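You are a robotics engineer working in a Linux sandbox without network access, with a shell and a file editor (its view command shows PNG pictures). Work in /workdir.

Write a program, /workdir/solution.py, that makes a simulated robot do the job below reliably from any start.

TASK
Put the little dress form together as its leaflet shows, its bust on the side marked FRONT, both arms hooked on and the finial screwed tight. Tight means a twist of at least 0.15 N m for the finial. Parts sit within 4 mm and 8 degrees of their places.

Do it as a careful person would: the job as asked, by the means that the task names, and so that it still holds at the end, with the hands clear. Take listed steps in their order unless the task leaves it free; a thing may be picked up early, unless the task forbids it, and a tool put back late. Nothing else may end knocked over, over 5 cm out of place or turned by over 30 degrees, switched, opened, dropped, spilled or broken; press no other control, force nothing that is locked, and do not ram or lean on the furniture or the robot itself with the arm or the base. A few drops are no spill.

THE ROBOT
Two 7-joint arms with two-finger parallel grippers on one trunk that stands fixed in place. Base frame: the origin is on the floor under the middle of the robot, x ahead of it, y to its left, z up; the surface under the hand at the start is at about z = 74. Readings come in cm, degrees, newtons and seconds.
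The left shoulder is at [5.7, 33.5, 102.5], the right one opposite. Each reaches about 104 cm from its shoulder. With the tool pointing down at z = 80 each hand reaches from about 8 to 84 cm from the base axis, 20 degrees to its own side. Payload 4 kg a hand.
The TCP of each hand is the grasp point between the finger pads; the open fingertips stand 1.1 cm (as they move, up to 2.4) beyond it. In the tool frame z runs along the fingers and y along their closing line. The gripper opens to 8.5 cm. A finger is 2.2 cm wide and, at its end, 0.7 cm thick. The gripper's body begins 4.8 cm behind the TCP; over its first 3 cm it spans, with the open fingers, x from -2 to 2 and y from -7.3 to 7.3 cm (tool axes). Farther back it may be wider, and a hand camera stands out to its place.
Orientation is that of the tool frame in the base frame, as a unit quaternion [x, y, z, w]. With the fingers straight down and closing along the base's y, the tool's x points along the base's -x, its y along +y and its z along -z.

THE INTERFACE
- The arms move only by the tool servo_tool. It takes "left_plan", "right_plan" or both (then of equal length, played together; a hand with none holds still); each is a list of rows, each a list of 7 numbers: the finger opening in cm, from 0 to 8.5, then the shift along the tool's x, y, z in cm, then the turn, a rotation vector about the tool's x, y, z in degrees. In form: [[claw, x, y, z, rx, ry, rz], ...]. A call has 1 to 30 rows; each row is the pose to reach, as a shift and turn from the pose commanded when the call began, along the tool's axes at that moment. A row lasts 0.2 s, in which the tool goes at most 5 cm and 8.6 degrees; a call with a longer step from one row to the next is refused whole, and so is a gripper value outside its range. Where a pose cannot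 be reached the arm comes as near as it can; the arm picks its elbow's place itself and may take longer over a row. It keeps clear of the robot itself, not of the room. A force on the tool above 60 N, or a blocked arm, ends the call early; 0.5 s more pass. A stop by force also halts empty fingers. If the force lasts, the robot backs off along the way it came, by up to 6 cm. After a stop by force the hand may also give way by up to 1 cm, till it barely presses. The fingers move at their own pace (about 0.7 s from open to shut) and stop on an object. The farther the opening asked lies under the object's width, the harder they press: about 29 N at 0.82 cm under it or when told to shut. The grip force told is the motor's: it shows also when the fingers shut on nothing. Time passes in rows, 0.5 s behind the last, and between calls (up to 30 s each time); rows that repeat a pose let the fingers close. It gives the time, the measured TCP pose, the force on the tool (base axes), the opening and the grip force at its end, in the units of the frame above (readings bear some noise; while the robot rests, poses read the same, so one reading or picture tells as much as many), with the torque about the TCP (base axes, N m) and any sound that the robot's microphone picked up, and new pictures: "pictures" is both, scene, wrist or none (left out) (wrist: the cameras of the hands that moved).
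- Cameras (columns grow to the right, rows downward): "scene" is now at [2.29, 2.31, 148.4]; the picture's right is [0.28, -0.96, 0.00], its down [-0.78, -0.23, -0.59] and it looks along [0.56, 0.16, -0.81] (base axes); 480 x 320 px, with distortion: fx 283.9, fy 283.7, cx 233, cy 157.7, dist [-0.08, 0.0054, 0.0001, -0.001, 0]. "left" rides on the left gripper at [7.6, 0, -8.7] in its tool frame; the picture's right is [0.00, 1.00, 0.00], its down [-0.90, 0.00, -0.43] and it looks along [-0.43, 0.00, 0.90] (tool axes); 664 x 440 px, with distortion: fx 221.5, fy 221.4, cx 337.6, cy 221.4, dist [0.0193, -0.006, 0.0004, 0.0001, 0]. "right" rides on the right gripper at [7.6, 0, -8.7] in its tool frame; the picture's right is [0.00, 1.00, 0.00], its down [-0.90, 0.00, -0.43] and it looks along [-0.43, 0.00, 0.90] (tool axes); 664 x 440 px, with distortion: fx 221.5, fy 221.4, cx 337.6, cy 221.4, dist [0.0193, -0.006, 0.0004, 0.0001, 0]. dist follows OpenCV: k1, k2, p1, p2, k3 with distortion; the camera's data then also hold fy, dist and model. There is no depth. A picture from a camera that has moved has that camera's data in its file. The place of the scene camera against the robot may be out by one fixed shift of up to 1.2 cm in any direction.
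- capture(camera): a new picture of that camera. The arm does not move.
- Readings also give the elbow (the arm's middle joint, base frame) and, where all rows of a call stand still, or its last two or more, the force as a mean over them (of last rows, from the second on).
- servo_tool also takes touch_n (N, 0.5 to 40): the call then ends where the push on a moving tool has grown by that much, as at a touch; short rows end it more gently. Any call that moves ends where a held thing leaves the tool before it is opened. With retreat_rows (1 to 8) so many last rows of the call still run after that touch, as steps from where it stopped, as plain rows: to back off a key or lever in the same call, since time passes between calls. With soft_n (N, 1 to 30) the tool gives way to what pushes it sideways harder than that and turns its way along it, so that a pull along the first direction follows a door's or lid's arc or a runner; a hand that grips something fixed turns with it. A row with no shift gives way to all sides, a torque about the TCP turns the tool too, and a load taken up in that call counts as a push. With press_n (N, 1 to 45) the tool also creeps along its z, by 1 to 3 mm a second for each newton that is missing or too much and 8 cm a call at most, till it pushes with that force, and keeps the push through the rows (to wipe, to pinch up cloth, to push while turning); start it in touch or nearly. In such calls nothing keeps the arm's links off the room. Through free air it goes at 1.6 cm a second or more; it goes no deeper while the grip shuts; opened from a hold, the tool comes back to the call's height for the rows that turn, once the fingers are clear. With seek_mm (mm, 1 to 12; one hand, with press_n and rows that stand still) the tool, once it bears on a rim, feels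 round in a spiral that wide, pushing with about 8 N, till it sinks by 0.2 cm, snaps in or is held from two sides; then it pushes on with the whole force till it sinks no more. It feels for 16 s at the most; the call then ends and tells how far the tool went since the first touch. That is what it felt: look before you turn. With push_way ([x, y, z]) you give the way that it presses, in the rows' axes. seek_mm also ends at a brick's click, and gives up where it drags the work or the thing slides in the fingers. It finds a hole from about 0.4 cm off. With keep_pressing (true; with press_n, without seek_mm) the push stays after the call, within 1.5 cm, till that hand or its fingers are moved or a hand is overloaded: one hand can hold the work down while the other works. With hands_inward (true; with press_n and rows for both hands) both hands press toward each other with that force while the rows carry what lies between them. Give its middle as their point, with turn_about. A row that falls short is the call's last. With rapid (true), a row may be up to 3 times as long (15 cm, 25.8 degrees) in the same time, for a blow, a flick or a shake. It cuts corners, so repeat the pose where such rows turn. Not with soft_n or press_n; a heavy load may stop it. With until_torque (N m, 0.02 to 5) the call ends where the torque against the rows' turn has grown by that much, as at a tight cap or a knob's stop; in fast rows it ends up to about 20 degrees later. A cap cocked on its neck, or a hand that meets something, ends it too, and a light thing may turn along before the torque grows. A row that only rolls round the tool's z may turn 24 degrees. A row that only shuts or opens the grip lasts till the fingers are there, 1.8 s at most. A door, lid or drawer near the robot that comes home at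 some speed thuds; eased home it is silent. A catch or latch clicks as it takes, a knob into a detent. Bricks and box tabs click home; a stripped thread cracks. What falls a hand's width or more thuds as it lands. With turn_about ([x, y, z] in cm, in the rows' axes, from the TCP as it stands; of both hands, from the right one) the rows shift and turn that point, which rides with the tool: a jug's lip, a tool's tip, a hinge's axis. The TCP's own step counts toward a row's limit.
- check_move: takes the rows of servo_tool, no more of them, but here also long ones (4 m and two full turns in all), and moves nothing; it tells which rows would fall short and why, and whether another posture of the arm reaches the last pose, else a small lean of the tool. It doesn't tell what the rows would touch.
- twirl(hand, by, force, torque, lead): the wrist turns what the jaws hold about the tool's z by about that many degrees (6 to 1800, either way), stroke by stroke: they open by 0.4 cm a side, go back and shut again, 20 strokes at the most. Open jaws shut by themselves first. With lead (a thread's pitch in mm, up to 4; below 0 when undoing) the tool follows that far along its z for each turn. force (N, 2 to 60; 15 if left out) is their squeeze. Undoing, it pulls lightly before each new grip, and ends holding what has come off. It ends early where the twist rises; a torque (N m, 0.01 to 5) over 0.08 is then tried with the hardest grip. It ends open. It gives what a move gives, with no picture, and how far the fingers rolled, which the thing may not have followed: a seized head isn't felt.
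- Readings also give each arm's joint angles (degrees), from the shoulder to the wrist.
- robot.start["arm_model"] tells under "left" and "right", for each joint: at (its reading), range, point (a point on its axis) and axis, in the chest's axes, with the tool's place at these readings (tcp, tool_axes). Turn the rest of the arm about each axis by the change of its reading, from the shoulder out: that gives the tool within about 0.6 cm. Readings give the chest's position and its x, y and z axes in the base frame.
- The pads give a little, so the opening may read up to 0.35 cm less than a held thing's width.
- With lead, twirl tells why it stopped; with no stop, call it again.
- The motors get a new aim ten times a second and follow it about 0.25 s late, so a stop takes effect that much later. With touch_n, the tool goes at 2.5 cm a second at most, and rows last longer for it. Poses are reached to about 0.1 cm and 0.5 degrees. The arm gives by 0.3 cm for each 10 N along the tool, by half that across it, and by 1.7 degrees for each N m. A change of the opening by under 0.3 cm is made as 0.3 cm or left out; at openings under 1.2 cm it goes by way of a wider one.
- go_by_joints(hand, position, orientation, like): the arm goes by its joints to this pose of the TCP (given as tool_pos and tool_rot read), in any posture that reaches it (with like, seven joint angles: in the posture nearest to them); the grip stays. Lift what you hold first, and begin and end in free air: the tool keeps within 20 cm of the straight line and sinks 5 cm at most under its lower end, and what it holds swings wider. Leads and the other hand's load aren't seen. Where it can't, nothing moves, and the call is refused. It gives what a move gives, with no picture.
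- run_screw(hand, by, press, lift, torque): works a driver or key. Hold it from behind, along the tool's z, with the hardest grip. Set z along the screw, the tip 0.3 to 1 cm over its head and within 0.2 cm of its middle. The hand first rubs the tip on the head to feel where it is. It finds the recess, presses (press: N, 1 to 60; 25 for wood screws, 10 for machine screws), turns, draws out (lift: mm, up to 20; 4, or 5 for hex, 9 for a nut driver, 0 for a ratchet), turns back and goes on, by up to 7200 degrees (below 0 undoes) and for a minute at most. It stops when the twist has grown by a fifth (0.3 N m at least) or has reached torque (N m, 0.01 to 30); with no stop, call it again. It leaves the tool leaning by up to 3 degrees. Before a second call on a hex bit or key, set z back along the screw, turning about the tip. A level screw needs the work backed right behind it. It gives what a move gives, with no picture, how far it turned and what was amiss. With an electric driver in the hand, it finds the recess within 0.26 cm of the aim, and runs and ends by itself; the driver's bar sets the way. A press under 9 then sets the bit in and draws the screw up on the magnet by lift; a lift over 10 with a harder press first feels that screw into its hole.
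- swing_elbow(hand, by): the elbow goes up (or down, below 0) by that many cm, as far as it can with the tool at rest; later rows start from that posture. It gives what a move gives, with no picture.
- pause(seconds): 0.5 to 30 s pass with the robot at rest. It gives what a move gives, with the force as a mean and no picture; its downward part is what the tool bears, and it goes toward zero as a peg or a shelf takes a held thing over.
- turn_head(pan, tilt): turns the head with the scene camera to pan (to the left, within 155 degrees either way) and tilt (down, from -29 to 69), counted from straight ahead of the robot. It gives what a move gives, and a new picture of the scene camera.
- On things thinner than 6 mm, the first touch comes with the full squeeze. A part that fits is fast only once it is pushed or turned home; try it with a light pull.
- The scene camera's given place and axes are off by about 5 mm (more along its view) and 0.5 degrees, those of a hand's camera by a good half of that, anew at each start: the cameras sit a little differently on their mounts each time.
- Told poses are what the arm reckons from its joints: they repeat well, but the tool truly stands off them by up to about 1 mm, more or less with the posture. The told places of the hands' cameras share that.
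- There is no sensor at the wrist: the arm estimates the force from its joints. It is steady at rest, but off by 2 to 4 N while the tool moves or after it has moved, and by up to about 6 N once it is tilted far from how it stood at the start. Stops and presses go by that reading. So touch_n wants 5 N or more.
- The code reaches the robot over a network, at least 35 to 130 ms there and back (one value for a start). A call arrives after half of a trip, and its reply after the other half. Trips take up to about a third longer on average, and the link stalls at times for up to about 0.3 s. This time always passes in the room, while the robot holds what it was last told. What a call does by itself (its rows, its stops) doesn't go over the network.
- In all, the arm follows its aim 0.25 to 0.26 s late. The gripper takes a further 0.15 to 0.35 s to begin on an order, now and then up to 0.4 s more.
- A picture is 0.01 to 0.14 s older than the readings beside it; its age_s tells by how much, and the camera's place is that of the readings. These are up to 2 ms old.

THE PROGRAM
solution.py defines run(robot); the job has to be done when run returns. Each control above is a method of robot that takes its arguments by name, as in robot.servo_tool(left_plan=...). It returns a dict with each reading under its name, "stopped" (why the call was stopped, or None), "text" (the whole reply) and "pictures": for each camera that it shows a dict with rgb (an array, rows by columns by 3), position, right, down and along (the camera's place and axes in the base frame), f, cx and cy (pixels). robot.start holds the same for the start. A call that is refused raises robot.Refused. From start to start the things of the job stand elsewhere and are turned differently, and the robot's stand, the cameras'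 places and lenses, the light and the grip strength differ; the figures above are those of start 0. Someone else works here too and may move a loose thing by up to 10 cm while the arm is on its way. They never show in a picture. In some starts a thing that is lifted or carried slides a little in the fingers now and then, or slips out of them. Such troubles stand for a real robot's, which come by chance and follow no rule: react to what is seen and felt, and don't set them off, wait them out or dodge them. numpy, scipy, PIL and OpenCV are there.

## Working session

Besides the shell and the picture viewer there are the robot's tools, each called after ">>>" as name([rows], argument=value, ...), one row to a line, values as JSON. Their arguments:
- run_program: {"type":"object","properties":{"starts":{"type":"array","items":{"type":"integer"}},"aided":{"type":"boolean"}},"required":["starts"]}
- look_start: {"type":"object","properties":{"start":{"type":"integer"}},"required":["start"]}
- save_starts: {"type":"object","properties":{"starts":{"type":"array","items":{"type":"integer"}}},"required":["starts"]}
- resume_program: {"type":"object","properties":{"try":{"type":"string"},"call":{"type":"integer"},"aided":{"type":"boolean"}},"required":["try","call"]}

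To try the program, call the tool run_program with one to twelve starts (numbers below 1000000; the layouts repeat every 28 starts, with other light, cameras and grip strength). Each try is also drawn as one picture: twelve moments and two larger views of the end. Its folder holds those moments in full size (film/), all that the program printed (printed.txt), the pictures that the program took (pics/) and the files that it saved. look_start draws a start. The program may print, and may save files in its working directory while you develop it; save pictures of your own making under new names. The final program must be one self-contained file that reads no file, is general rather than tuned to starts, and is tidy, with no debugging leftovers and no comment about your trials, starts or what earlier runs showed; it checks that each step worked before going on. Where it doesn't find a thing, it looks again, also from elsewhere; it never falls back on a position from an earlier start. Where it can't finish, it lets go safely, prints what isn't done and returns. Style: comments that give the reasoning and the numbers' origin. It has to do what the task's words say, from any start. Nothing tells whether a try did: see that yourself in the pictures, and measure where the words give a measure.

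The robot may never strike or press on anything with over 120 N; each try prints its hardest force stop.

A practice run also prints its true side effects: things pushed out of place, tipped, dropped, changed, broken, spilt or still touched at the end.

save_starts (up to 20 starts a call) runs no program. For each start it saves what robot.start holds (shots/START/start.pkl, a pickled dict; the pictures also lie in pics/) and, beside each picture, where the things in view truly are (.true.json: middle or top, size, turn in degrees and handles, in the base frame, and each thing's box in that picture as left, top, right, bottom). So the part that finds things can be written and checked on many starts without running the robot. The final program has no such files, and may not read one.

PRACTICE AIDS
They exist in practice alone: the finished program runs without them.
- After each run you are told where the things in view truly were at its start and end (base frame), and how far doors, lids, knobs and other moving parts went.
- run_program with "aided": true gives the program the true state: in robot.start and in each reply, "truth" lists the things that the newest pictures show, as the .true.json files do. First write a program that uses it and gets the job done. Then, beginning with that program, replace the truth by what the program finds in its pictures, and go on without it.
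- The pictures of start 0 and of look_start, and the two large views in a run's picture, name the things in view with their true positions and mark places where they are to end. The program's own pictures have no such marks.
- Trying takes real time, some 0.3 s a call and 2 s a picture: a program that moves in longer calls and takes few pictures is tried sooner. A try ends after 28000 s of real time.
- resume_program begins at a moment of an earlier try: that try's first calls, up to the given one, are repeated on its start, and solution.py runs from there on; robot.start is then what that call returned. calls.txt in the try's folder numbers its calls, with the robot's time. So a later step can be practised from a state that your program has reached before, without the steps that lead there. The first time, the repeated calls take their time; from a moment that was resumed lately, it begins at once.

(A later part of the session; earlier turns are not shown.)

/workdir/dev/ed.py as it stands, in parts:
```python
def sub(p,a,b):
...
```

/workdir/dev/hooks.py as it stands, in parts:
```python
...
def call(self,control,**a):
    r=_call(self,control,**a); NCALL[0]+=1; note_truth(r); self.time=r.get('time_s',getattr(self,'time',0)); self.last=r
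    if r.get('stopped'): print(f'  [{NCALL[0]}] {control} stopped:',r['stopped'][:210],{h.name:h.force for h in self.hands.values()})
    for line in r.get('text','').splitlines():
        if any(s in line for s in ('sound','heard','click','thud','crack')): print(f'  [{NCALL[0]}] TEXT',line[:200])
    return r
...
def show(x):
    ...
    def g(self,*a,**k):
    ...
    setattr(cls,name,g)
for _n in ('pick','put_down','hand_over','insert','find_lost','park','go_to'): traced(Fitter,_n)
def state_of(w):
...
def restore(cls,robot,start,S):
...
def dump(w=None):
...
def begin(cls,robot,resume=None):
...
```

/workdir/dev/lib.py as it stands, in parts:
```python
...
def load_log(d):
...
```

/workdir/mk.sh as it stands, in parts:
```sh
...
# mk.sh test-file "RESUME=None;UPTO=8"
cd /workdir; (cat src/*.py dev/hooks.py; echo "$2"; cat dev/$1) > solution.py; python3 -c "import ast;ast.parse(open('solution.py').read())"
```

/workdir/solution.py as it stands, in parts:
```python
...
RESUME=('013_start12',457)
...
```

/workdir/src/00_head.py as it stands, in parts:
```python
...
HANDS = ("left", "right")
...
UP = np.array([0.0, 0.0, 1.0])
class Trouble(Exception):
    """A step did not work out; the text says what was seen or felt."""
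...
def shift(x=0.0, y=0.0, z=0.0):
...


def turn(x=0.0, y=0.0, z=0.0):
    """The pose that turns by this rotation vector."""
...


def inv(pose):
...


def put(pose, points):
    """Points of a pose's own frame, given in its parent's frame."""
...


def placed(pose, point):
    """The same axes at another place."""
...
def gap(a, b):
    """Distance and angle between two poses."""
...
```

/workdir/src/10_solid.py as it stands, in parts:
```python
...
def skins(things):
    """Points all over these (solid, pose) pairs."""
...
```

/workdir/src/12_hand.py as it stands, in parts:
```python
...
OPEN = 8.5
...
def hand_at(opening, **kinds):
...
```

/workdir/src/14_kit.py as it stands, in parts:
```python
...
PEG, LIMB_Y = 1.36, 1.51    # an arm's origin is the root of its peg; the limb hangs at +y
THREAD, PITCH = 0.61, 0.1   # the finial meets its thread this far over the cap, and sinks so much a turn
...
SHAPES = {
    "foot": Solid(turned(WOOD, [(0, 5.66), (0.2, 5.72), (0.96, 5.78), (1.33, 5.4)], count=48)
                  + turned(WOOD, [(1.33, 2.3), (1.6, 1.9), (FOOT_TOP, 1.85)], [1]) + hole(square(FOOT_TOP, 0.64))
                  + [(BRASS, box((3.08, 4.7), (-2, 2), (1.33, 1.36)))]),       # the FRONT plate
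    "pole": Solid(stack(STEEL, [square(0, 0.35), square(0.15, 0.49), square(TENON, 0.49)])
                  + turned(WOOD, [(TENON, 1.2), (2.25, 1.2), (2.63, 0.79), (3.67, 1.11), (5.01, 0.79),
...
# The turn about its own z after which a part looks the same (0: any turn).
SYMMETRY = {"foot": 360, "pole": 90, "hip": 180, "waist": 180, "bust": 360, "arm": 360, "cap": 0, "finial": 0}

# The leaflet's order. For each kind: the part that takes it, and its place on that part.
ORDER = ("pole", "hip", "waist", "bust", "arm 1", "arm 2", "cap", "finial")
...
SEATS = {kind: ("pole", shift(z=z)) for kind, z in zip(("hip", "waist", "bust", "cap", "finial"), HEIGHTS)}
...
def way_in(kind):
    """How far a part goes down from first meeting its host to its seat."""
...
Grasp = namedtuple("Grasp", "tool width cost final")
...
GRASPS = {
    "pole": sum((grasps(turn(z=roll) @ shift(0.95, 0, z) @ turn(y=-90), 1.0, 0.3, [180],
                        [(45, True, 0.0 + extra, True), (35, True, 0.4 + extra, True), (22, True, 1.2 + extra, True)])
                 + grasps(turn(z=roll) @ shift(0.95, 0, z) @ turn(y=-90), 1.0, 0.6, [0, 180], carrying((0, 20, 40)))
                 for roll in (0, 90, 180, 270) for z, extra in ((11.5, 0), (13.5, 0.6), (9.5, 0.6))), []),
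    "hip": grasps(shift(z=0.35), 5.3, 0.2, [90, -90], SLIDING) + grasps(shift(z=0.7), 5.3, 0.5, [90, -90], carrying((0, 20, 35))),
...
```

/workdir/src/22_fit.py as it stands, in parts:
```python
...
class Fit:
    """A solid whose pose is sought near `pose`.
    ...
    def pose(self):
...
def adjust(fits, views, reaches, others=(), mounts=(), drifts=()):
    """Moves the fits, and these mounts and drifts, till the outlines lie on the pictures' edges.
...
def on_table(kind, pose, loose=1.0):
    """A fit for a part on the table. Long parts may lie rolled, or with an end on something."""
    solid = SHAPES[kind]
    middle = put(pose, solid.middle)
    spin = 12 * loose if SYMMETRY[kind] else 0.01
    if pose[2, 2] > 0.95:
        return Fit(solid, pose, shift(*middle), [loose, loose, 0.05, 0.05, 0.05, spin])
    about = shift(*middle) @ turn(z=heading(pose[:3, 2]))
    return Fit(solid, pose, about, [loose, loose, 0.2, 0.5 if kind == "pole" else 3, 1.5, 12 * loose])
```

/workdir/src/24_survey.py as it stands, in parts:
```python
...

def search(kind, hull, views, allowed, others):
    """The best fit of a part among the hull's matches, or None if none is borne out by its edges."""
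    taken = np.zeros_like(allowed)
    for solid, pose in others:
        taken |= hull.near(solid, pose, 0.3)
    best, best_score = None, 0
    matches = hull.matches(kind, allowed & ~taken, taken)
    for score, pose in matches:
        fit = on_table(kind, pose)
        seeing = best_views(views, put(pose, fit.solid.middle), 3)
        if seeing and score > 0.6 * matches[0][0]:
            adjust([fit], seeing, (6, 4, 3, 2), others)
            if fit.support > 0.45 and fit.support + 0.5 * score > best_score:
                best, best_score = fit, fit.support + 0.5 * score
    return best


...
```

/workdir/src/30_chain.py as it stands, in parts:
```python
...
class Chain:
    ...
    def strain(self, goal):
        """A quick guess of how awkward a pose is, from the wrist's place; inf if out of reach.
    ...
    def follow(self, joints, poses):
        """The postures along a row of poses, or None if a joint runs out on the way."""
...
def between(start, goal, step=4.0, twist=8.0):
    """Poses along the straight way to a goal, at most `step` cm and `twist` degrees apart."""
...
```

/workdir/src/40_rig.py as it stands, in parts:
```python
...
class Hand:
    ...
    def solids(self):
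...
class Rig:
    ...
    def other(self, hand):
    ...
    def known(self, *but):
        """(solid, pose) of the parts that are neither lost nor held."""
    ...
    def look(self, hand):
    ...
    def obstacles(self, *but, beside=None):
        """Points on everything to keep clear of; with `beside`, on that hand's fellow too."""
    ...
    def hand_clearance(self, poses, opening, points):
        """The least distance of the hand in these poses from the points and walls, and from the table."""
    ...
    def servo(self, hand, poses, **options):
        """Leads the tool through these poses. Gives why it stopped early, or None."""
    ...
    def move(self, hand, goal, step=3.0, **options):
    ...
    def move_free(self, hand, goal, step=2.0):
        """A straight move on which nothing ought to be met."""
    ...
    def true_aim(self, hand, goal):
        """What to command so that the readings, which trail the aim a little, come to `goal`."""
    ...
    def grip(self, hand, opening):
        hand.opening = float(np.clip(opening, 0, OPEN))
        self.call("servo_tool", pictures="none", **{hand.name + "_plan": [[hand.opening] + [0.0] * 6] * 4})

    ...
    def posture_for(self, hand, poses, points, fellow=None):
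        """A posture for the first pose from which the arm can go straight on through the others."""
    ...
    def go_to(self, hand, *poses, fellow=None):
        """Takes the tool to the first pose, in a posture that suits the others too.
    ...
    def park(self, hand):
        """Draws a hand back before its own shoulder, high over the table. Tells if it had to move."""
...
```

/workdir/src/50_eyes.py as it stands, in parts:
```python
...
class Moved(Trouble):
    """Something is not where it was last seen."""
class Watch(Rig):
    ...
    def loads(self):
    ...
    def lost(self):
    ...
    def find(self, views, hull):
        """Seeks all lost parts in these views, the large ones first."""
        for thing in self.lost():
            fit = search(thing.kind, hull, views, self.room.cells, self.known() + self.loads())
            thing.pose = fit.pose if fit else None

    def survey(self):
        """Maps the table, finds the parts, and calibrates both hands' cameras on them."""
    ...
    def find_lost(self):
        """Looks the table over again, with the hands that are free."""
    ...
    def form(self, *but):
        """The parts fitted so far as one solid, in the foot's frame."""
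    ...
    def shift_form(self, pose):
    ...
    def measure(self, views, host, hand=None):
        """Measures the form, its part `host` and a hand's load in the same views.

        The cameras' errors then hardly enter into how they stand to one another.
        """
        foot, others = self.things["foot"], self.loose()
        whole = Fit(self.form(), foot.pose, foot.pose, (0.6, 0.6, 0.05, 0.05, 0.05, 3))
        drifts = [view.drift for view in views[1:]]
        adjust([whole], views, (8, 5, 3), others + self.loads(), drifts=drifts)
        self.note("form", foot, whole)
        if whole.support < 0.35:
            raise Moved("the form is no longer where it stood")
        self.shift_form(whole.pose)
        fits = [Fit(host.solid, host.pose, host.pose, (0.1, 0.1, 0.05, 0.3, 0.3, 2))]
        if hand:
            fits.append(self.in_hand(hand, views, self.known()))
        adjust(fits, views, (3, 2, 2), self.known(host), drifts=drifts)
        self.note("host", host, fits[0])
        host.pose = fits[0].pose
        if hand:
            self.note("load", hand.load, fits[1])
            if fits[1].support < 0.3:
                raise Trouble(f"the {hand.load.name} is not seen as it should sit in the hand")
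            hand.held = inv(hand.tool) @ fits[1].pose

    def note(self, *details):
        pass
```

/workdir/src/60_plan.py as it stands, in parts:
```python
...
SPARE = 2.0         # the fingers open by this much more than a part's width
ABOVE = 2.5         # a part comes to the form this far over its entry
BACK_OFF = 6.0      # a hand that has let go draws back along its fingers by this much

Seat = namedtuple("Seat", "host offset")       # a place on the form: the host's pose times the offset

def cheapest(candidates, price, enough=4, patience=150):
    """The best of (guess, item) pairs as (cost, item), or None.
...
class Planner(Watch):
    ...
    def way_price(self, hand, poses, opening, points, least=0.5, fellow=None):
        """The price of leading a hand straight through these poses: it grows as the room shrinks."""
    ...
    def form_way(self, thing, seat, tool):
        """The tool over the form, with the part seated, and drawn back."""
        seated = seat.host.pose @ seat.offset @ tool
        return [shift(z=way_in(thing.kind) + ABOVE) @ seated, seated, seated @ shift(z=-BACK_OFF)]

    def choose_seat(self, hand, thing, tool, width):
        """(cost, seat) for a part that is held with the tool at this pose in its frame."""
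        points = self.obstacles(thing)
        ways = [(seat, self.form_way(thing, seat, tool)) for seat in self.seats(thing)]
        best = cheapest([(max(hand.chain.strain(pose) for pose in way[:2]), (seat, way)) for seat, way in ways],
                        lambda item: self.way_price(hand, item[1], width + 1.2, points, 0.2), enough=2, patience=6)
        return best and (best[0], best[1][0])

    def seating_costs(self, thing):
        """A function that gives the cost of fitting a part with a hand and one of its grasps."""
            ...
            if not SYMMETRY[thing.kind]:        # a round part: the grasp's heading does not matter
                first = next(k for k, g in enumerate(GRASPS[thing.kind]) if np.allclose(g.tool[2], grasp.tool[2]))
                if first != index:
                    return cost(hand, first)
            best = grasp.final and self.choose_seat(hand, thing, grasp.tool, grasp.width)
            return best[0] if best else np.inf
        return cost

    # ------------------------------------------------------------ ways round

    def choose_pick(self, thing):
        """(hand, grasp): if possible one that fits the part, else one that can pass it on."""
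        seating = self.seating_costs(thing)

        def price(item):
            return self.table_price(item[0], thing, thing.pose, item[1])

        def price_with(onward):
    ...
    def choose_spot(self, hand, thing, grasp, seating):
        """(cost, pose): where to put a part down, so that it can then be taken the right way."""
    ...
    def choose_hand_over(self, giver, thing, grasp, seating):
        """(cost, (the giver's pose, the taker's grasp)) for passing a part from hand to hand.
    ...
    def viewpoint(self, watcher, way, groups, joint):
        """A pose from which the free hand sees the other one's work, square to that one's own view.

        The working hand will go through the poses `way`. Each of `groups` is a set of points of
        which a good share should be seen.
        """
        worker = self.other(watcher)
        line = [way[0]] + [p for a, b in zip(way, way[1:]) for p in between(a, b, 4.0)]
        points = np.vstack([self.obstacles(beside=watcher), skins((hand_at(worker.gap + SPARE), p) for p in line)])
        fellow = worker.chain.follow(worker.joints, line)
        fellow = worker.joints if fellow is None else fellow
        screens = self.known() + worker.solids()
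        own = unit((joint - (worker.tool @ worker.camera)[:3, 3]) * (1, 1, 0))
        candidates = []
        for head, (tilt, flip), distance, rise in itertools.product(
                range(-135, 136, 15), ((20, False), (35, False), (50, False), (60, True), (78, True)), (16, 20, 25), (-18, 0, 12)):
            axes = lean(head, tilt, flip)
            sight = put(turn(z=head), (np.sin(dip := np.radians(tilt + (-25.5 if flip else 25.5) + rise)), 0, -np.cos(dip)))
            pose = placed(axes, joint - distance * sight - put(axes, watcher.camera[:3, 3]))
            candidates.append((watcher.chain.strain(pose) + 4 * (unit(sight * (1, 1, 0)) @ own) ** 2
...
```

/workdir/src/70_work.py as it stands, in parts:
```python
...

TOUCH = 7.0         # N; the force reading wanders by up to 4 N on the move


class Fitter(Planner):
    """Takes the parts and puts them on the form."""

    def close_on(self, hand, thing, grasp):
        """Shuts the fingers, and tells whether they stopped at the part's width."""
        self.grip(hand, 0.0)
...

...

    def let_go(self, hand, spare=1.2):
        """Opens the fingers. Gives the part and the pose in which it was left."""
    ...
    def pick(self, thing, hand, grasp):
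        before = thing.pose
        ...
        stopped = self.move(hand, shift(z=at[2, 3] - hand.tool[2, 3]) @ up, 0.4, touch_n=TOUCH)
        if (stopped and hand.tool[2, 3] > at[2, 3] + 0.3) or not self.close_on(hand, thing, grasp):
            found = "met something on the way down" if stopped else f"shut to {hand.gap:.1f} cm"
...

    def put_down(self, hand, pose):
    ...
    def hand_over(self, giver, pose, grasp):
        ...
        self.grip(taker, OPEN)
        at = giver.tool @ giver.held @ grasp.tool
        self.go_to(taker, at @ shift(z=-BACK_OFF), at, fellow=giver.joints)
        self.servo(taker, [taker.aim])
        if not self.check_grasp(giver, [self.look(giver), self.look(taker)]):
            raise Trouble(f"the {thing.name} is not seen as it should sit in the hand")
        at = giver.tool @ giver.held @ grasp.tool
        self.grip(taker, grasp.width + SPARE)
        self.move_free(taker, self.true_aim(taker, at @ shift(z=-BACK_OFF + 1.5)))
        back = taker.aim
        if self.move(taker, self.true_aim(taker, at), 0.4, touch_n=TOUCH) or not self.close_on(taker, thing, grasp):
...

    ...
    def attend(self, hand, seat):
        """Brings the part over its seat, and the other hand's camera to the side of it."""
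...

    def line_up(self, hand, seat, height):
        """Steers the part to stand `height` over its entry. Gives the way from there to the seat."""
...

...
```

```bash
cd /workdir; python3 - <<'EOF'
exec(open('dev/ed.py').read())
sub('src/22_fit.py','''    return Fit(solid, pose, about, [loose, loose, 0.2, 0.5 if kind == "pole" else 3, 1.5, 12 * loose])
''','''    return Fit(solid, pose, about, [loose, loose, 0.2, 0.5 if kind == "pole" else 3, 1.5, 12 * loose])


def better_reversed(solid, pose, views, others):
    """By how much the support of a part with a front grows if it is taken to face the other way."""
    fits = [Fit(solid, pose @ turn(z=spin), pose, (0.15, 0.15, 0.1, 1, 1, 2)) for spin in (0, 180)]
    for fit in fits:
        adjust([fit], views, (4, 3, 2), others)
    return fits[1].support - fits[0].support
''')
sub('src/24_survey.py','''def search(kind, hull, views, allowed, others):
    """The best fit of a part among the hull's matches, or None if none is borne out by its edges."""''',
'''def search(kind, hull, views, allowed, others):
    """The best pose of a part among the hull's matches, or None if none is borne out by its edges."""''')
sub('src/24_survey.py','''                best, best_score = fit, fit.support + 0.5 * score
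    return best
''','''                best, best_score = fit.pose, fit.support + 0.5 * score
    if best is not None and kind in FRONTED and better_reversed(SHAPES[kind], best, views, others) > 0:
        return best @ turn(z=180)
    return best
''')
sub('src/14_kit.py','''"cap": 0, "finial": 0}
''','''"cap": 0, "finial": 0}
FRONTED = ("foot", "bust")      # these two nearly do after half a turn, but must not be mistaken
''')
sub('src/50_eyes.py','''            fit = search(thing.kind, hull, views, self.room.cells, self.known() + self.loads())
            thing.pose = fit.pose if fit else None
''','''            thing.pose = search(thing.kind, hull, views, self.room.cells, self.known() + self.loads())
''')
sub('src/50_eyes.py','''        """Measures the form, its part `host` and a hand's load in the same views.

        The cameras' errors then hardly enter into how they stand to one another.
        """''','''        """Measures the form, its part `host` and a hand's load in the same views.

        The cameras' errors then hardly enter into how they stand to one another. Tells whether
        the host is seen where it belongs.
        """''')
sub('src/50_eyes.py','''        fits = [Fit(host.solid, host.pose, host.pose, (0.1, 0.1, 0.05, 0.3, 0.3, 2))]
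''','''        fits = [Fit(host.solid, host.pose, host.pose, (0.1, 0.1, 0.3 if host.kind == "finial" else 0.05, 0.3, 0.3, 2))]
''')
sub('src/50_eyes.py','''        adjust(fits, views, (3, 2, 2), self.known(host), drifts=drifts)
''','''        adjust(fits, views, (5, 3, 2, 2), self.known(host), drifts=drifts)
''')
sub('src/50_eyes.py','''            hand.held = inv(hand.tool) @ fits[1].pose

''','''            hand.held = inv(hand.tool) @ fits[1].pose
        return fits[0].support > 0.35 or fits[0].seen < 15

''')
# ---- plan
sub('src/60_plan.py','''BACK_OFF = 6.0      # a hand that has let go draws back along its fingers by this much
''','''BACK_OFF = 6.0      # a hand that has let go draws back along its fingers by this much
STROKE = 100.0      # the finial is turned by this much at a time, which the arms manage at full stretch
''')
sub('src/60_plan.py','''        """The tool over the form, with the part seated, and drawn back."""
        seated = seat.host.pose @ seat.offset @ tool
        return [shift(z=way_in(thing.kind) + ABOVE) @ seated, seated, seated @ shift(z=-BACK_OFF)]
''','''        """The tool over the form, with the part seated, at the ends of a stroke, and drawn back."""
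        place = seat.host.pose @ seat.offset
        seated = [place @ turn(z=s * STROKE / 2) @ tool for s in ((0, 1, -1) if thing.kind == "finial" else (0,))]
        return [shift(z=way_in(thing.kind) + ABOVE) @ seated[0], *seated, seated[-1] @ shift(z=-BACK_OFF)]
''')
sub('src/60_plan.py','''[(max(hand.chain.strain(pose) for pose in way[:2]), (seat, way))''','''[(max(hand.chain.strain(pose) for pose in way[:-1]), (seat, way))''')
sub('src/60_plan.py','''    # ------------------------------------------------------------ ways round
''','''    def choose_turner(self):
        """(hand, grasp, seat) for turning the finial where it sits."""
        finial = self.things["finial"]
        styles = {g.cost: g for g in GRASPS["finial"] if g.final}.values()
        options = [(best[0] + grasp.cost, hand, grasp, best[1]) for hand in self.hands.values() for grasp in styles
                   if (best := self.choose_seat(hand, finial, grasp.tool, grasp.width))]
        if not options:
            raise Trouble("no hand can turn the finial")
        return min(options, key=lambda option: option[0])[1:]

    def choose_hold(self, holder, way):
        """A grasp that keeps the foot still while the other hand goes through the poses `way`."""
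        foot, worker = self.things["foot"], self.other(holder)
        points, fellow = self.obstacles(beside=holder), self.postures_along(worker, way)
        ways = [(grasp, [foot.pose @ grasp.tool @ shift(z=-back) for back in (BACK_OFF, 0)]) for grasp in GRASPS["foot"]]
        best = cheapest([(grasp.cost + holder.chain.strain(poses[1]), (grasp, poses)) for grasp, poses in ways],
                        lambda item: self.way_price(holder, item[1], item[0].width + SPARE, points, 0.15, fellow), 8)
        if best is None:
            raise Trouble("no way is found to hold the foot")
        return best[1][0]

    @staticmethod
    def postures_along(hand, way):
        """The postures that an arm will go through, from where it is, on its way through these poses."""
        path = hand.chain.follow(hand.joints, [p for a, b in zip([hand.tool, *way], way) for p in between(a, b, 4.0, 15.0)])
        return hand.joints if path is None else path

    # ------------------------------------------------------------ ways round
''')
sub('src/60_plan.py','''        line = [way[0]] + [p for a, b in zip(way, way[1:]) for p in between(a, b, 4.0)]
        points = np.vstack([self.obstacles(beside=watcher), skins((hand_at(worker.gap + SPARE), p) for p in line)])
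        fellow = worker.chain.follow(worker.joints, line)
        fellow = worker.joints if fellow is None else fellow
        screens = self.known() + worker.solids()
''','''        line = [way[0]] + [p for a, b in zip(way, way[1:]) for p in between(a, b, 4.0, 25.0)]
        points = np.vstack([self.obstacles(beside=watcher), skins((hand_at(worker.gap + SPARE), p) for p in line)])
        fellow, screens = self.postures_along(worker, way), self.known() + worker.solids()
''')
s=open('src/70_work.py').read()
a=s.index('    def line_up(self'); 
s=s[:a]+'''    def line_up(self, hand, seat):
        """Steers the part to stand just over its entry. Gives the way from there to the seat."""
        thing, watcher, planned = hand.load, self.other(hand), hand.held
        for attempt in range(5):
            views = [self.look(hand), self.look(watcher)]
            self.measure(views, seat.host, hand)
            place, part = seat.host.pose @ seat.offset, hand.tool @ hand.held
            if thing.kind in FRONTED and not attempt and better_reversed(thing.solid, part, views, self.known()) > 0.02:
                hand.held = hand.held @ turn(z=180)
                raise Moved(f"the {thing.name} faces the other way")
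            slid, turned_by = gap(planned, hand.held)
            if slid > 0.6 or turned_by > 6:
                raise Moved(f"the {thing.name} has shifted in the fingers")
            goal = place @ shift(z=way_in(thing.kind) + ENTRY)
            tip = (0, 0, -PEG if thing.kind == "arm" else 0)
            miss = put(goal, tip) - put(part, tip)
            self.note("miss", thing, miss, gap(part, goal))
            # The arm itself lands within about half a millimetre, so the demand eases as it tries.
            if np.linalg.norm(miss[:2]) < 0.05 + 0.025 * attempt and abs(miss[2]) < 0.3 and gap(part, goal)[1] < 1:
                return place[:3, 3] - part[:3, 3]
            if np.linalg.norm(miss) > ABOVE + 1.5:
                break
            self.move_free(hand, self.true_aim(hand, goal @ inv(hand.held)), 0.5)
        raise Moved(f"the {thing.name} does not come into line with the form")

    def press_home(self, hand, way):
        """Feels its way down, slowly at the entry and at the seat. Gives the height still left."""
        start, top, depth = hand.aim, hand.tool[2, 3], -way[2]
        stages = [(2.2, 0.1), (depth - 0.5, 0.5)] if depth > 3.5 else []
        for down, step in stages + [(depth + 0.4, 0.1)]:
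            if self.move(hand, shift(*(way * down / depth)) @ start, step, touch_n=2 * TOUCH):
                break
        left = hand.tool[2, 3] - (top - depth)
        if left < 0.25:
            self.move(hand, shift(z=-0.6) @ hand.aim, 0.05, touch_n=12)
        return left

    def start_thread(self, hand, way):
        """Sets the finial on its stud and gives it a first turn. Gives its height over the thread's start."""
        pole = self.things["pole"]
        # The arm yields by 0.75 mm a newton, so aiming 3 mm too low presses with 4 N.
        self.move(hand, shift(*(way + (THREAD - 0.3) * UP)) @ hand.aim, 0.1, touch_n=2 * TOUCH)
        axis = shift(*(hand.tool @ hand.held)[:3, 3])
        self.stroke(hand, axis, inv(axis) @ hand.aim, 0, -STROKE / 2)
        self.measure([self.look(hand), self.look(self.other(hand))], pole, hand)
        return (inv(pole.pose @ SEATS["finial"][1]) @ hand.tool @ hand.held)[2, 3] - THREAD

    def insert(self, hand, seat):
        thing, watcher = hand.load, self.other(hand)
        lower, over = (self.start_thread, THREAD) if thing.kind == "finial" else (self.press_home, 0.0)
        self.attend(hand, seat)
        for _ in range(3):
            way, start = self.line_up(hand, seat), hand.aim
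            try:
                left = lower(hand, way)
            except Slipped as trouble:      # once on the pole it may well have slid home: that is seen below
                print(f"On the form {trouble}.")
                self.grip(hand, hand.width + 1.2)
                break
            self.note("lowered", thing, left, hand.force)
            if left < (0.12 if over else 0.25):
                self.let_go(hand)
                break
            self.move_free(hand, placed(hand.aim, start[:3, 3]), 0.5)
            self.move_free(hand, start)
        else:
            self.move_free(hand, shift(z=ABOVE) @ start)
            raise Trouble(f"the {thing.name} sticks {left:.1f} cm over its place")
        # The pole is the same on all four sides, so its frame is made to follow the foot's.
        offset = SEATS["pole"][1] if thing.kind == "pole" else seat.offset
        thing.pose, thing.fitted = seat.host.pose @ offset @ shift(z=over), True
        self.move_free(hand, hand.aim @ shift(z=-BACK_OFF), 1.0)
        self.grip(hand, OPEN)
        if not self.measure([self.look(hand), self.look(watcher)], thing):
            thing.pose, thing.fitted = None, False
            raise Moved(f"the {thing.name} is not seen on the form")

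    # ------------------------------------------------------------ screwing the finial down

    def stroke(self, hand, axis, tool, first, last, **options):
        """Swings the tool round the z of `axis`. Twirl would need an upright hand, which is out of reach."""
        spins = np.linspace(first, last, int(abs(last - first) / 8.4) + 2)[1:]
        return self.servo(hand, [axis @ turn(z=spin) @ tool for spin in spins], **options)

    def take_hold(self, hand, thing, grasp, at):
        """Moves in along the fingers to the pose `at`, and shuts them on a part of the form."""
        self.grip(hand, grasp.width + SPARE)
        self.move_free(hand, self.true_aim(hand, at @ shift(z=-BACK_OFF + 1.5)))
        if self.move(hand, self.true_aim(hand, at), 0.4, touch_n=TOUCH) or not self.close_on(hand, thing, grasp):
            self.draw_back(hand, grasp.width + SPARE, at)
            raise Trouble(f"the {hand.name} hand did not get hold of the {thing.name}")

    def draw_back(self, hand, opening, at=None):
        self.grip(hand, opening)
        self.move_free(hand, (hand.aim if at is None else at) @ shift(z=-BACK_OFF), 1.0)
        self.grip(hand, OPEN)

    def screw_gap(self):
        """How far the finial is known to stand over its seat."""
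        return (inv(self.things["pole"].pose @ SEATS["finial"][1]) @ self.things["finial"].pose)[2, 3]

    def run_down(self, hand, grasp, seat):
        """Turns the gripped finial stroke by stroke. Gives the twist that the last two ended against."""
        height, twists = max(0.0, self.screw_gap()), [0.0]
        axis = placed(seat.host.pose @ seat.offset, self.things["finial"].pose[:3, 3] - height * UP)
        tool = inv(axis) @ shift(z=-height) @ hand.aim @ np.eye(4)
        tool = turn(z=-STROKE / 2) @ tool
        sink = PITCH * STROKE / 360
        for _ in range(int(height / sink) + 9):
            height = max(0.0, height - sink)
            self.stroke(hand, axis, shift(z=height) @ tool, STROKE / 2, -STROKE / 2, until_torque=3 * TIGHT)
            # The torque reads up to 0.2 N m off after a move, but its drop as the fingers open is true.
            loaded = hand.torque[2]
            self.grip(hand, grasp.width + 1.0)
            twists.append(loaded - hand.torque[2])
            self.note("twist", self.things["finial"], twists[-1], height, self.last_grip)
            if min(twists[-2:]) > TIGHT + 0.03:
                break
            self.stroke(hand, axis, shift(z=height) @ tool, -STROKE / 2, STROKE / 2)
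            if not self.close_on(hand, self.things["finial"], grasp):
                break
        self.things["finial"].pose = axis @ shift(z=height)
        return min(twists[-2:])

    def tighten(self):
        """One hand holds the foot, which would turn along at 0.2 N m, and the other screws."""
        finial, foot = self.things["finial"], self.things["foot"]
        hand, grasp, seat = self.choose_turner()
        holder = self.other(hand)

        def first_grip():
            return placed(seat.host.pose @ seat.offset, finial.pose[:3, 3]) @ turn(z=STROKE / 2) @ grasp.tool

        way = [first_grip() @ shift(z=-BACK_OFF), first_grip(), *self.form_way(finial, seat, grasp.tool)[3:]]
        self.go_to(hand, *way)
        hold = self.choose_hold(holder, way)
        self.go_to(holder, foot.pose @ hold.tool @ shift(z=-BACK_OFF), foot.pose @ hold.tool, fellow=hand.joints)
        self.servo(holder, [holder.aim])
        self.check_finial([self.look(hand), self.look(holder)])
        self.take_hold(holder, foot, hold, foot.pose @ hold.tool)
        try:
            self.take_hold(hand, finial, grasp, first_grip())
            twist = self.run_down(hand, grasp, seat)
            self.draw_back(hand, grasp.width + 1.2)
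        finally:
            self.draw_back(holder, hold.width + SPARE)
        self.check_finial([self.look(hand), self.look(holder)])
        self.tight = twist > TIGHT and self.screw_gap() < 0.2
        if not self.tight:
            raise Trouble(f"the finial stands {self.screw_gap():.2f} cm over the cap and takes {twist:.2f} N m")

    def check_finial(self, views):
        finial = self.things["finial"]
        if not self.measure(views, finial):
            finial.pose, finial.fitted = None, False
            raise Moved("the finial is not seen on the form")

    # ------------------------------------------------------------ step by step

    def done(self, thing):
        return thing.fitted and (self.tight or thing.kind != "finial")

    def advance(self, thing):
        """Takes a part one step further from wherever it is."""
        if self.lost():
            self.find_lost()
            if thing in self.lost():
                raise Trouble(f"the {thing.name} is not found")
        hand = self.holder(thing)
        if thing.fitted:
            self.tighten()
            return
        if hand is None:
            self.pick(thing, *self.choose_pick(thing))
            return
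        grasp = Grasp(inv(hand.held), hand.width, 0, hand.final)
        if best := hand.final and self.choose_seat(hand, thing, grasp.tool, grasp.width):
            self.insert(hand, best[1])
        elif best := thing.kind == "arm" and self.choose_hand_over(hand, thing, grasp, self.seating_costs(thing)):
            self.hand_over(hand, *best[1])
        elif best := self.choose_spot(hand, thing, grasp, self.seating_costs(thing)):
            self.put_down(hand, best[1])
        else:
            raise Trouble(f"no way is found to go on with the {thing.name}")


'''
s=s.replace('''TOUCH = 7.0         # N; the force reading wanders by up to 4 N on the move
''','''TOUCH = 7.0         # N; the force reading wanders by up to 4 N on the move
ENTRY = 0.7         # a part is lined up this far over its entry
TIGHT = 0.15        # N m, from the task
''')
s=s.replace('''    """Takes the parts and puts them on the form."""
''','''    """Takes the parts and puts them on the form."""

    tight = False
''')
s=s.replace('''    def close_on(self, hand, thing, grasp):''','''    def close_on(self, hand, grasp):''').replace('self.close_on(hand, thing, grasp)','self.close_on(hand, grasp)').replace('self.close_on(hand, self.things["finial"], grasp)','self.close_on(hand, grasp)')
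s=s.replace('''        at = giver.tool @ giver.held @ grasp.tool
        self.grip(taker, grasp.width + SPARE)
        self.move_free(taker, self.true_aim(taker, at @ shift(z=-BACK_OFF + 1.5)))
        back = taker.aim
        if self.move(taker, self.true_aim(taker, at), 0.4, touch_n=TOUCH) or not self.close_on(taker, thing, grasp):
            self.grip(taker, grasp.width + SPARE)
            self.move_free(taker, back)
            raise Trouble(f"the {taker.name} hand did not get hold of the {thing.name}")
''','''        self.take_hold(taker, thing, grasp, giver.tool @ giver.held @ grasp.tool)
''')
s=s.replace('''        tool = inv(axis) @ shift(z=-height) @ hand.aim @ np.eye(4)
        tool = turn(z=-STROKE / 2) @ tool
''','''        tool = turn(z=-STROKE / 2) @ shift(z=-height) @ inv(axis) @ hand.aim
''').replace(', self.last_grip)',')')
open('src/70_work.py','w').write(s)
sub('src/40_rig.py','[[hand.opening] + [0.0] * 6] * 4','[[hand.opening] + [0.0] * 6] * 2')
EOF
cat > src/80_main.py <<'EOF'
# ---------------------------------------------------------------- the job

PATIENCE = 12       # steps for one part; it needs two to four if nothing goes wrong


def fit_part(fitter, thing):
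    """Works at a part till it is in its place. After any trouble the next step is planned afresh."""
    for _ in range(PATIENCE):
        try:
            fitter.advance(thing)
        except Trouble as trouble:
            print(f"Trouble: {trouble}.")
        if fitter.done(thing):
            return True
    return False


def clear_hands(fitter):
    """Puts down what is still held, and draws both hands back."""
    for hand in fitter.hands.values():
        try:
            if hand.load:
                fitter.set_aside(hand)
            fitter.park(hand)
        except Trouble as trouble:
            print(f"The {hand.name} hand is not drawn back: {trouble}.")


def run(robot):
    fitter = Fitter(robot)
    fitter.survey()
    left = list(itertools.dropwhile(lambda name: fit_part(fitter, fitter.things[name]), ORDER))
    clear_hands(fitter)
    print(f"Not done: {', '.join(left)}." if left else "The dress form is together, and its finial is tight.")
EOF
python3 - <<'EOF'
exec(open('/workdir/dev/ed.py').read())
sub('dev/hooks.py',"for _n in ('pick',","for _n in ('tighten','pick',")
sub('dev/hooks.py',"    if r.get('stopped'):","    if a.get('until_torque'): print('   grip force',[r[h+'_grasp_force'] for h in HANDS],end='')\n    if r.get('stopped'):")
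EOF
cat > dev/t_main.py <<'EOF'
def run(robot):
    w=None
    try:
        w=begin(Fitter,robot,RESUME)
        left = list(itertools.dropwhile(lambda name: w.done(w.things[name]) or fit_part(w, w.things[name]), ORDER[:UPTO]))
        print('LEFT',left)
        if UPTO==8: clear_hands(w)
        print('END t',w.time,'cpu',time.process_time()-T0)
    except Exception: traceback.print_exc(file=__import__('sys').stdout)
    finally: dump(w)
EOF
cat > t.py <<'EOF'
exec(open('dev/lib.py').read()); exec(open('dev/hooks.py').read())
L=load_log('runs/018_start12'); 
for fx,fy in ((63.5,5),(63.5,0),(63.5,-5),(63.5,-10),(68.5,0),(68.5,-5),(68.5,-10)):
    w=restore(Fitter,None,L['start'],L['states'][555])
    f=w.things['finial']; w.hands['right'].load=None; f.pose=w.things['pole'].pose@SEATS['finial'][1]@shift(z=.6); f.fitted=True
    w.shift_form(placed(w.things['foot'].pose,(fx,fy,74))); w.room.back+=fx-63.5; w.room.clutter+=(fx-63.5,fy,0)
    t=time.time(); hand,g,seat=w.choose_turner(); way=w.form_way(f,seat,g.tool)
    hand.joints=w.posture_for(hand,way,w.obstacles(f)); hand.tool=way[0]
    o=w.other(hand); hold=w.choose_hold(o,way); at=w.things['foot'].pose@hold.tool
    print(fx,fy,hand.name,show(way[1]),hand.joints,'hold',show(at),w.hand_clearance([at],5.7,w.obstacles()),w.posture_for(o,[at],w.obstacles()),round(time.time()-t,1))
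EOF
python3 t.py
```

```text
63.5 5 left <[ 63.1   5.2 100.5] head -31 tilt 15 cam up> [ 18.03  36.05 -14.52  60.41   8.54  69.38   0.21] hold <[62.3  5.  77.7] head -1 tilt 62 cam up> (np.float64(0.49295850624966087), np.float64(1.9386462712414527)) [  40.57   65.49  -19.8    96.18  119.6    65.76 -150.85] 1.4
63.5 0 left <[ 63.1   0.2 100.5] head -31 tilt 15 cam up> [ 23.71  39.66 -13.58  53.7    9.71  72.39  -3.92] hold <[62.3  0.  77.7] head -1 tilt 62 cam up> (np.float64(0.49295850624966087), np.float64(1.9386462712414527)) [  34.59   64.52  -21.86  104.12  126.05   68.84 -155.29] 1.0
63.5 -5 right <[ 63.1  -5.3 100.5] head 29 tilt 15 cam up> [ 18.44  36.01 -14.28  60.42   8.94  69.37  -1.9 ] hold <[62.3 -5.  77.7] head -1 tilt 62 cam up> (np.float64(0.49295850624966087), np.float64(1.9386462712414527)) [  38.45   65.27  -21.04   98.64  124.15   65.86 -151.61] 1.0
63.5 -10 right <[ 63.1 -10.3 100.5] head 29 tilt 15 cam up> [ 12.49  33.15 -15.25  65.58   7.67  67.19   2.81] hold <[ 62.3 -10.   77.7] head -1 tilt 62 cam up> (np.float64(0.49295850624966087), np.float64(1.9386462712414527)) [  44.03   66.72  -18.97   90.04  117.62   62.93 -146.45] 0.9
68.5 0 right <[ 67.8  -0.4 100.6] head 29 tilt 24 cam up> [ 20.04  39.2  -16.16  57.91  12.44  60.09  -5.34] hold <[67.3  0.  77.7] head -1 tilt 62 cam up> (np.float64(0.49295850624964666), np.float64(1.9386462712414527)) [  28.2    65.79  -23.55   99.31  132.37   64.11 -149.77] 1.0
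68.5 -5 right <[ 67.8  -5.4 100.6] head 29 tilt 24 cam up> [ 14.69  35.93 -16.12  63.83   9.63  57.33  -0.22] hold <[67.3 -5.  77.7] head -1 tilt 62 cam up> (np.float64(0.49295850624964666), np.float64(1.9386462712414527)) [  34.77   66.72  -20.92   91.79  125.56   60.99 -146.29] 0.8
68.5 -10 right <[ 68.1 -10.1 100.5] head 14 tilt 15 cam up> [ 15.57  40.2  -12.77  52.57  11.38  73.15 -12.11] hold <[ 67.3 -10.   77.7] head -1 tilt 62 cam up> (np.float64(0.49295850624964666), np.float64(1.9386462712414527)) [  40.53   68.45  -18.7    83.22  118.54   58.4  -141.14] 0.7
```

```bash
cd /workdir; wc -l src/*.py dev/*.py; cat mk.sh; cat dev/t_main.py; cat dev/hooks.py; ls runs
```

```text
    95 src/00_head.py
    99 src/10_solid.py
    42 src/12_hand.py
   148 src/14_kit.py
   174 src/20_view.py
   107 src/22_fit.py
   169 src/24_survey.py
    94 src/30_chain.py
   277 src/40_rig.py
   165 src/50_eyes.py
   253 src/60_plan.py
   280 src/70_work.py
    34 src/80_main.py
    41 dev/base.py
     2 dev/ed.py
    82 dev/hooks.py
    88 dev/kin.py
    13 dev/lib.py
    23 dev/mont.py
    21 dev/see.py
   109 dev/shapefit.py
    51 dev/t_fin.py
    10 dev/t_main.py
     7 dev/t_survey.py
    19 dev/tools.py
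  2403 total
#!/bin/bash
# mk.sh test-file "RESUME=None;UPTO=8"
cd /workdir; (cat src/*.py dev/hooks.py; echo "$2"; cat dev/$1) > solution.py; python3 -c "import ast;ast.parse(open('solution.py').read())"
def run(robot):
    w=None
    try:
        w=begin(Fitter,robot,RESUME)
        left = list(itertools.dropwhile(lambda name: w.done(w.things[name]) or fit_part(w, w.things[name]), ORDER[:UPTO]))
        print('LEFT',left)
        if UPTO==8: clear_hands(w)
        print('END t',w.time,'cpu',time.process_time()-T0)
    except Exception: traceback.print_exc(file=__import__('sys').stdout)
    finally: dump(w)
# ---- development hooks (not part of the final program)
import pickle, time, os, traceback
np.set_printoptions(precision=2,suppress=True,linewidth=200)
TRUE={'square pole':'pole','hip section':'hip','waist section':'waist','bust section':'bust','padded arm':'arm','neck cap':'cap','finial':'finial','dress form foot':'foot'}
LOG=dict(views=[],fits=[],states={}); TRUTH={}
def note_truth(r):
    T={}
    for t in r.get('truth') or []:
        if t['name'] in TRUE: T.setdefault(TRUE[t['name']],[]).append(t)
    TRUTH.update(T)
def versus(kind,pose):
    if pose is None: return 'LOST'
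    m=put(pose,SHAPES[kind].middle); s=f'{m} tilt {angle(pose[:3,2],UP):.1f} yaw {heading(pose[:3,0]):.1f}'
    if kind in TRUTH:
        t=min(TRUTH[kind],key=lambda t:np.linalg.norm(m-t['centre'])); s+=f" | err {m-t['centre']} true yaw {t['yaw']} tilt {t['tilt']}"
    return s
_call=Rig.call; NCALL=[0]; T0=time.process_time()
def call(self,control,**a):
    r=_call(self,control,**a); NCALL[0]+=1; note_truth(r); self.time=r.get('time_s',getattr(self,'time',0)); self.last=r
    if a.get('until_torque'): print('   grip force',[r[h+'_grasp_force'] for h in HANDS],end='')
    if r.get('stopped'): print(f'  [{NCALL[0]}] {control} stopped:',r['stopped'][:210],{h.name:h.force for h in self.hands.values()})
    for line in r.get('text','').splitlines():
        if any(s in line for s in ('sound','heard','click','thud','crack')): print(f'  [{NCALL[0]}] TEXT',line[:200])
    return r
Rig.call=call
_view_of=Rig.view_of
def view_of(self,hand,picture):
    v=_view_of(self,hand,picture); v.id=len(LOG['views'])
    LOG['views'].append(dict(pic=dict(picture,position=v.told[:3,3].copy()),hand=hand.name,tool=hand.tool,gap=hand.gap,mount=hand.mount.copy(),call=NCALL[0],truth=dict(TRUTH),
        loads=[(h.load.kind,h.tool@h.held) for h in self.hands.values() if h.load],other=(self.other(hand).tool,self.other(hand).gap),known={t.name:t.pose for t in self.things.values()}))
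    return v
Rig.view_of=view_of
def note(self,what,thing,*d):
    if isinstance(d[0],Fit):
        f=d[0]; LOG['fits'].append(dict(what=what,name=thing.name,kind=thing.kind,pose=f.pose,view=len(LOG['views'])-1,support=f.support))
        if what!='recheck' or f.support<0.6 or f.slack[0]>0.2:
            print(f'  [{NCALL[0]}|v{len(LOG["views"])-1}] {what} {thing.name}: sup {f.support:.2f}/{f.seen} ch {f.change}',versus(thing.kind,f.pose))
    else: print(f'  [{NCALL[0]}] {what} {thing.name}:',*[np.round(x,2) if not isinstance(x,str) else x for x in d])
Watch.note=note
def show(x):
    if isinstance(x,(Hand,Thing)): return x.name
    if isinstance(x,Grasp): return f'G(w{x.width} c{x.cost:.1f} {x.final})'
    if isinstance(x,Seat): return f'Seat({x.host.name} {heading(x.offset[:3,0]):.0f})'
    if isinstance(x,np.ndarray) and x.shape==(4,4): return f'<{x[:3,3].round(1)} head {heading(x[:3,2]):.0f} tilt {angle(x[:3,2],-UP):.0f} cam {"up" if x[2,0]>0 else "down"}>'
    return str(x)[:30]
def traced(cls,name):
    f=getattr(cls,name)
    def g(self,*a,**k):
        print(f'[{NCALL[0]} t={getattr(self,"time",0):.0f} cpu={time.process_time()-T0:.0f}] {name}',*[show(x) for x in (a[:2] if name=='go_to' else a)])
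        return f(self,*a,**k)
    setattr(cls,name,g)
for _n in ('tighten','pick','put_down','hand_over','insert','find_lost','park','go_to'): traced(Fitter,_n)
def state_of(w):
    return dict(things={n:(t.pose,t.fitted) for n,t in w.things.items()},room=dict(w.room.__dict__),call=NCALL[0],
        hands={n:dict(mount=h.mount.copy(),aim=h.aim,opening=h.opening,load=h.load and h.load.name,held=h.held,width=h.width,final=h.final,joints=h.joints,tool=h.tool,gap=h.gap) for n,h in w.hands.items()})
def restore(cls,robot,start,S):
    real=getattr(robot,'start',None)
    class Fake: pass
    f=Fake(); f.start=start; w=cls(f); w.robot=robot; w.start0=start
    for n,(p,fit) in S['things'].items(): w.things[n].pose=None if p is None else clean(p); w.things[n].fitted=fit
    w.room=Room.__new__(Room); w.room.__dict__.update(S['room'])
    for n,d in S['hands'].items():
        h=w.hands[n]; h.__dict__.update(d); h.load=d['load'] and w.things[d['load']]
    NCALL[0]=S['call']; return w
_advance=Fitter.advance
def advance(self,thing):
    LOG['states'][NCALL[0]]=state_of(self); print(f'== state {NCALL[0]}: {thing.name}')
    return _advance(self,thing)
Fitter.advance=advance
def dump(w=None):
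    if w is not None and w.room: LOG['states'][NCALL[0]]=state_of(w); print('== end state',NCALL[0])
    for v in LOG['views']:
        if not isinstance(v['pic']['rgb'],bytes): v['pic']['rgb']=cv2.imencode('.png',v['pic']['rgb'])[1].tobytes()
    pickle.dump(LOG,open('log.pkl','wb'))
def begin(cls,robot,resume=None):
    if resume:
        L=pickle.load(open(f'/workdir/runs/{resume[0]}/log.pkl','rb')); LOG['start']=L['start']
        return restore(cls,robot,L['start'],L['states'][resume[1]])
    LOG['start']=dict(robot.start); note_truth(robot.start); w=cls(robot); w.survey()
    for th in w.things.values(): print(th.name,versus(th.kind,th.pose))
    print({h.name:h.mount for h in w.hands.values()},'back',w.room.back,'left',w.room.left,len(w.room.clutter))
    return w
002_start1
004_start12
005_start12
006_start12
007_start12
008_start12
009_start11
009_start12
010_start11
010_start12
011_start12
012_start12
013_start12
014_start12
015_start12
016_start12
017_start12
018_start12
```

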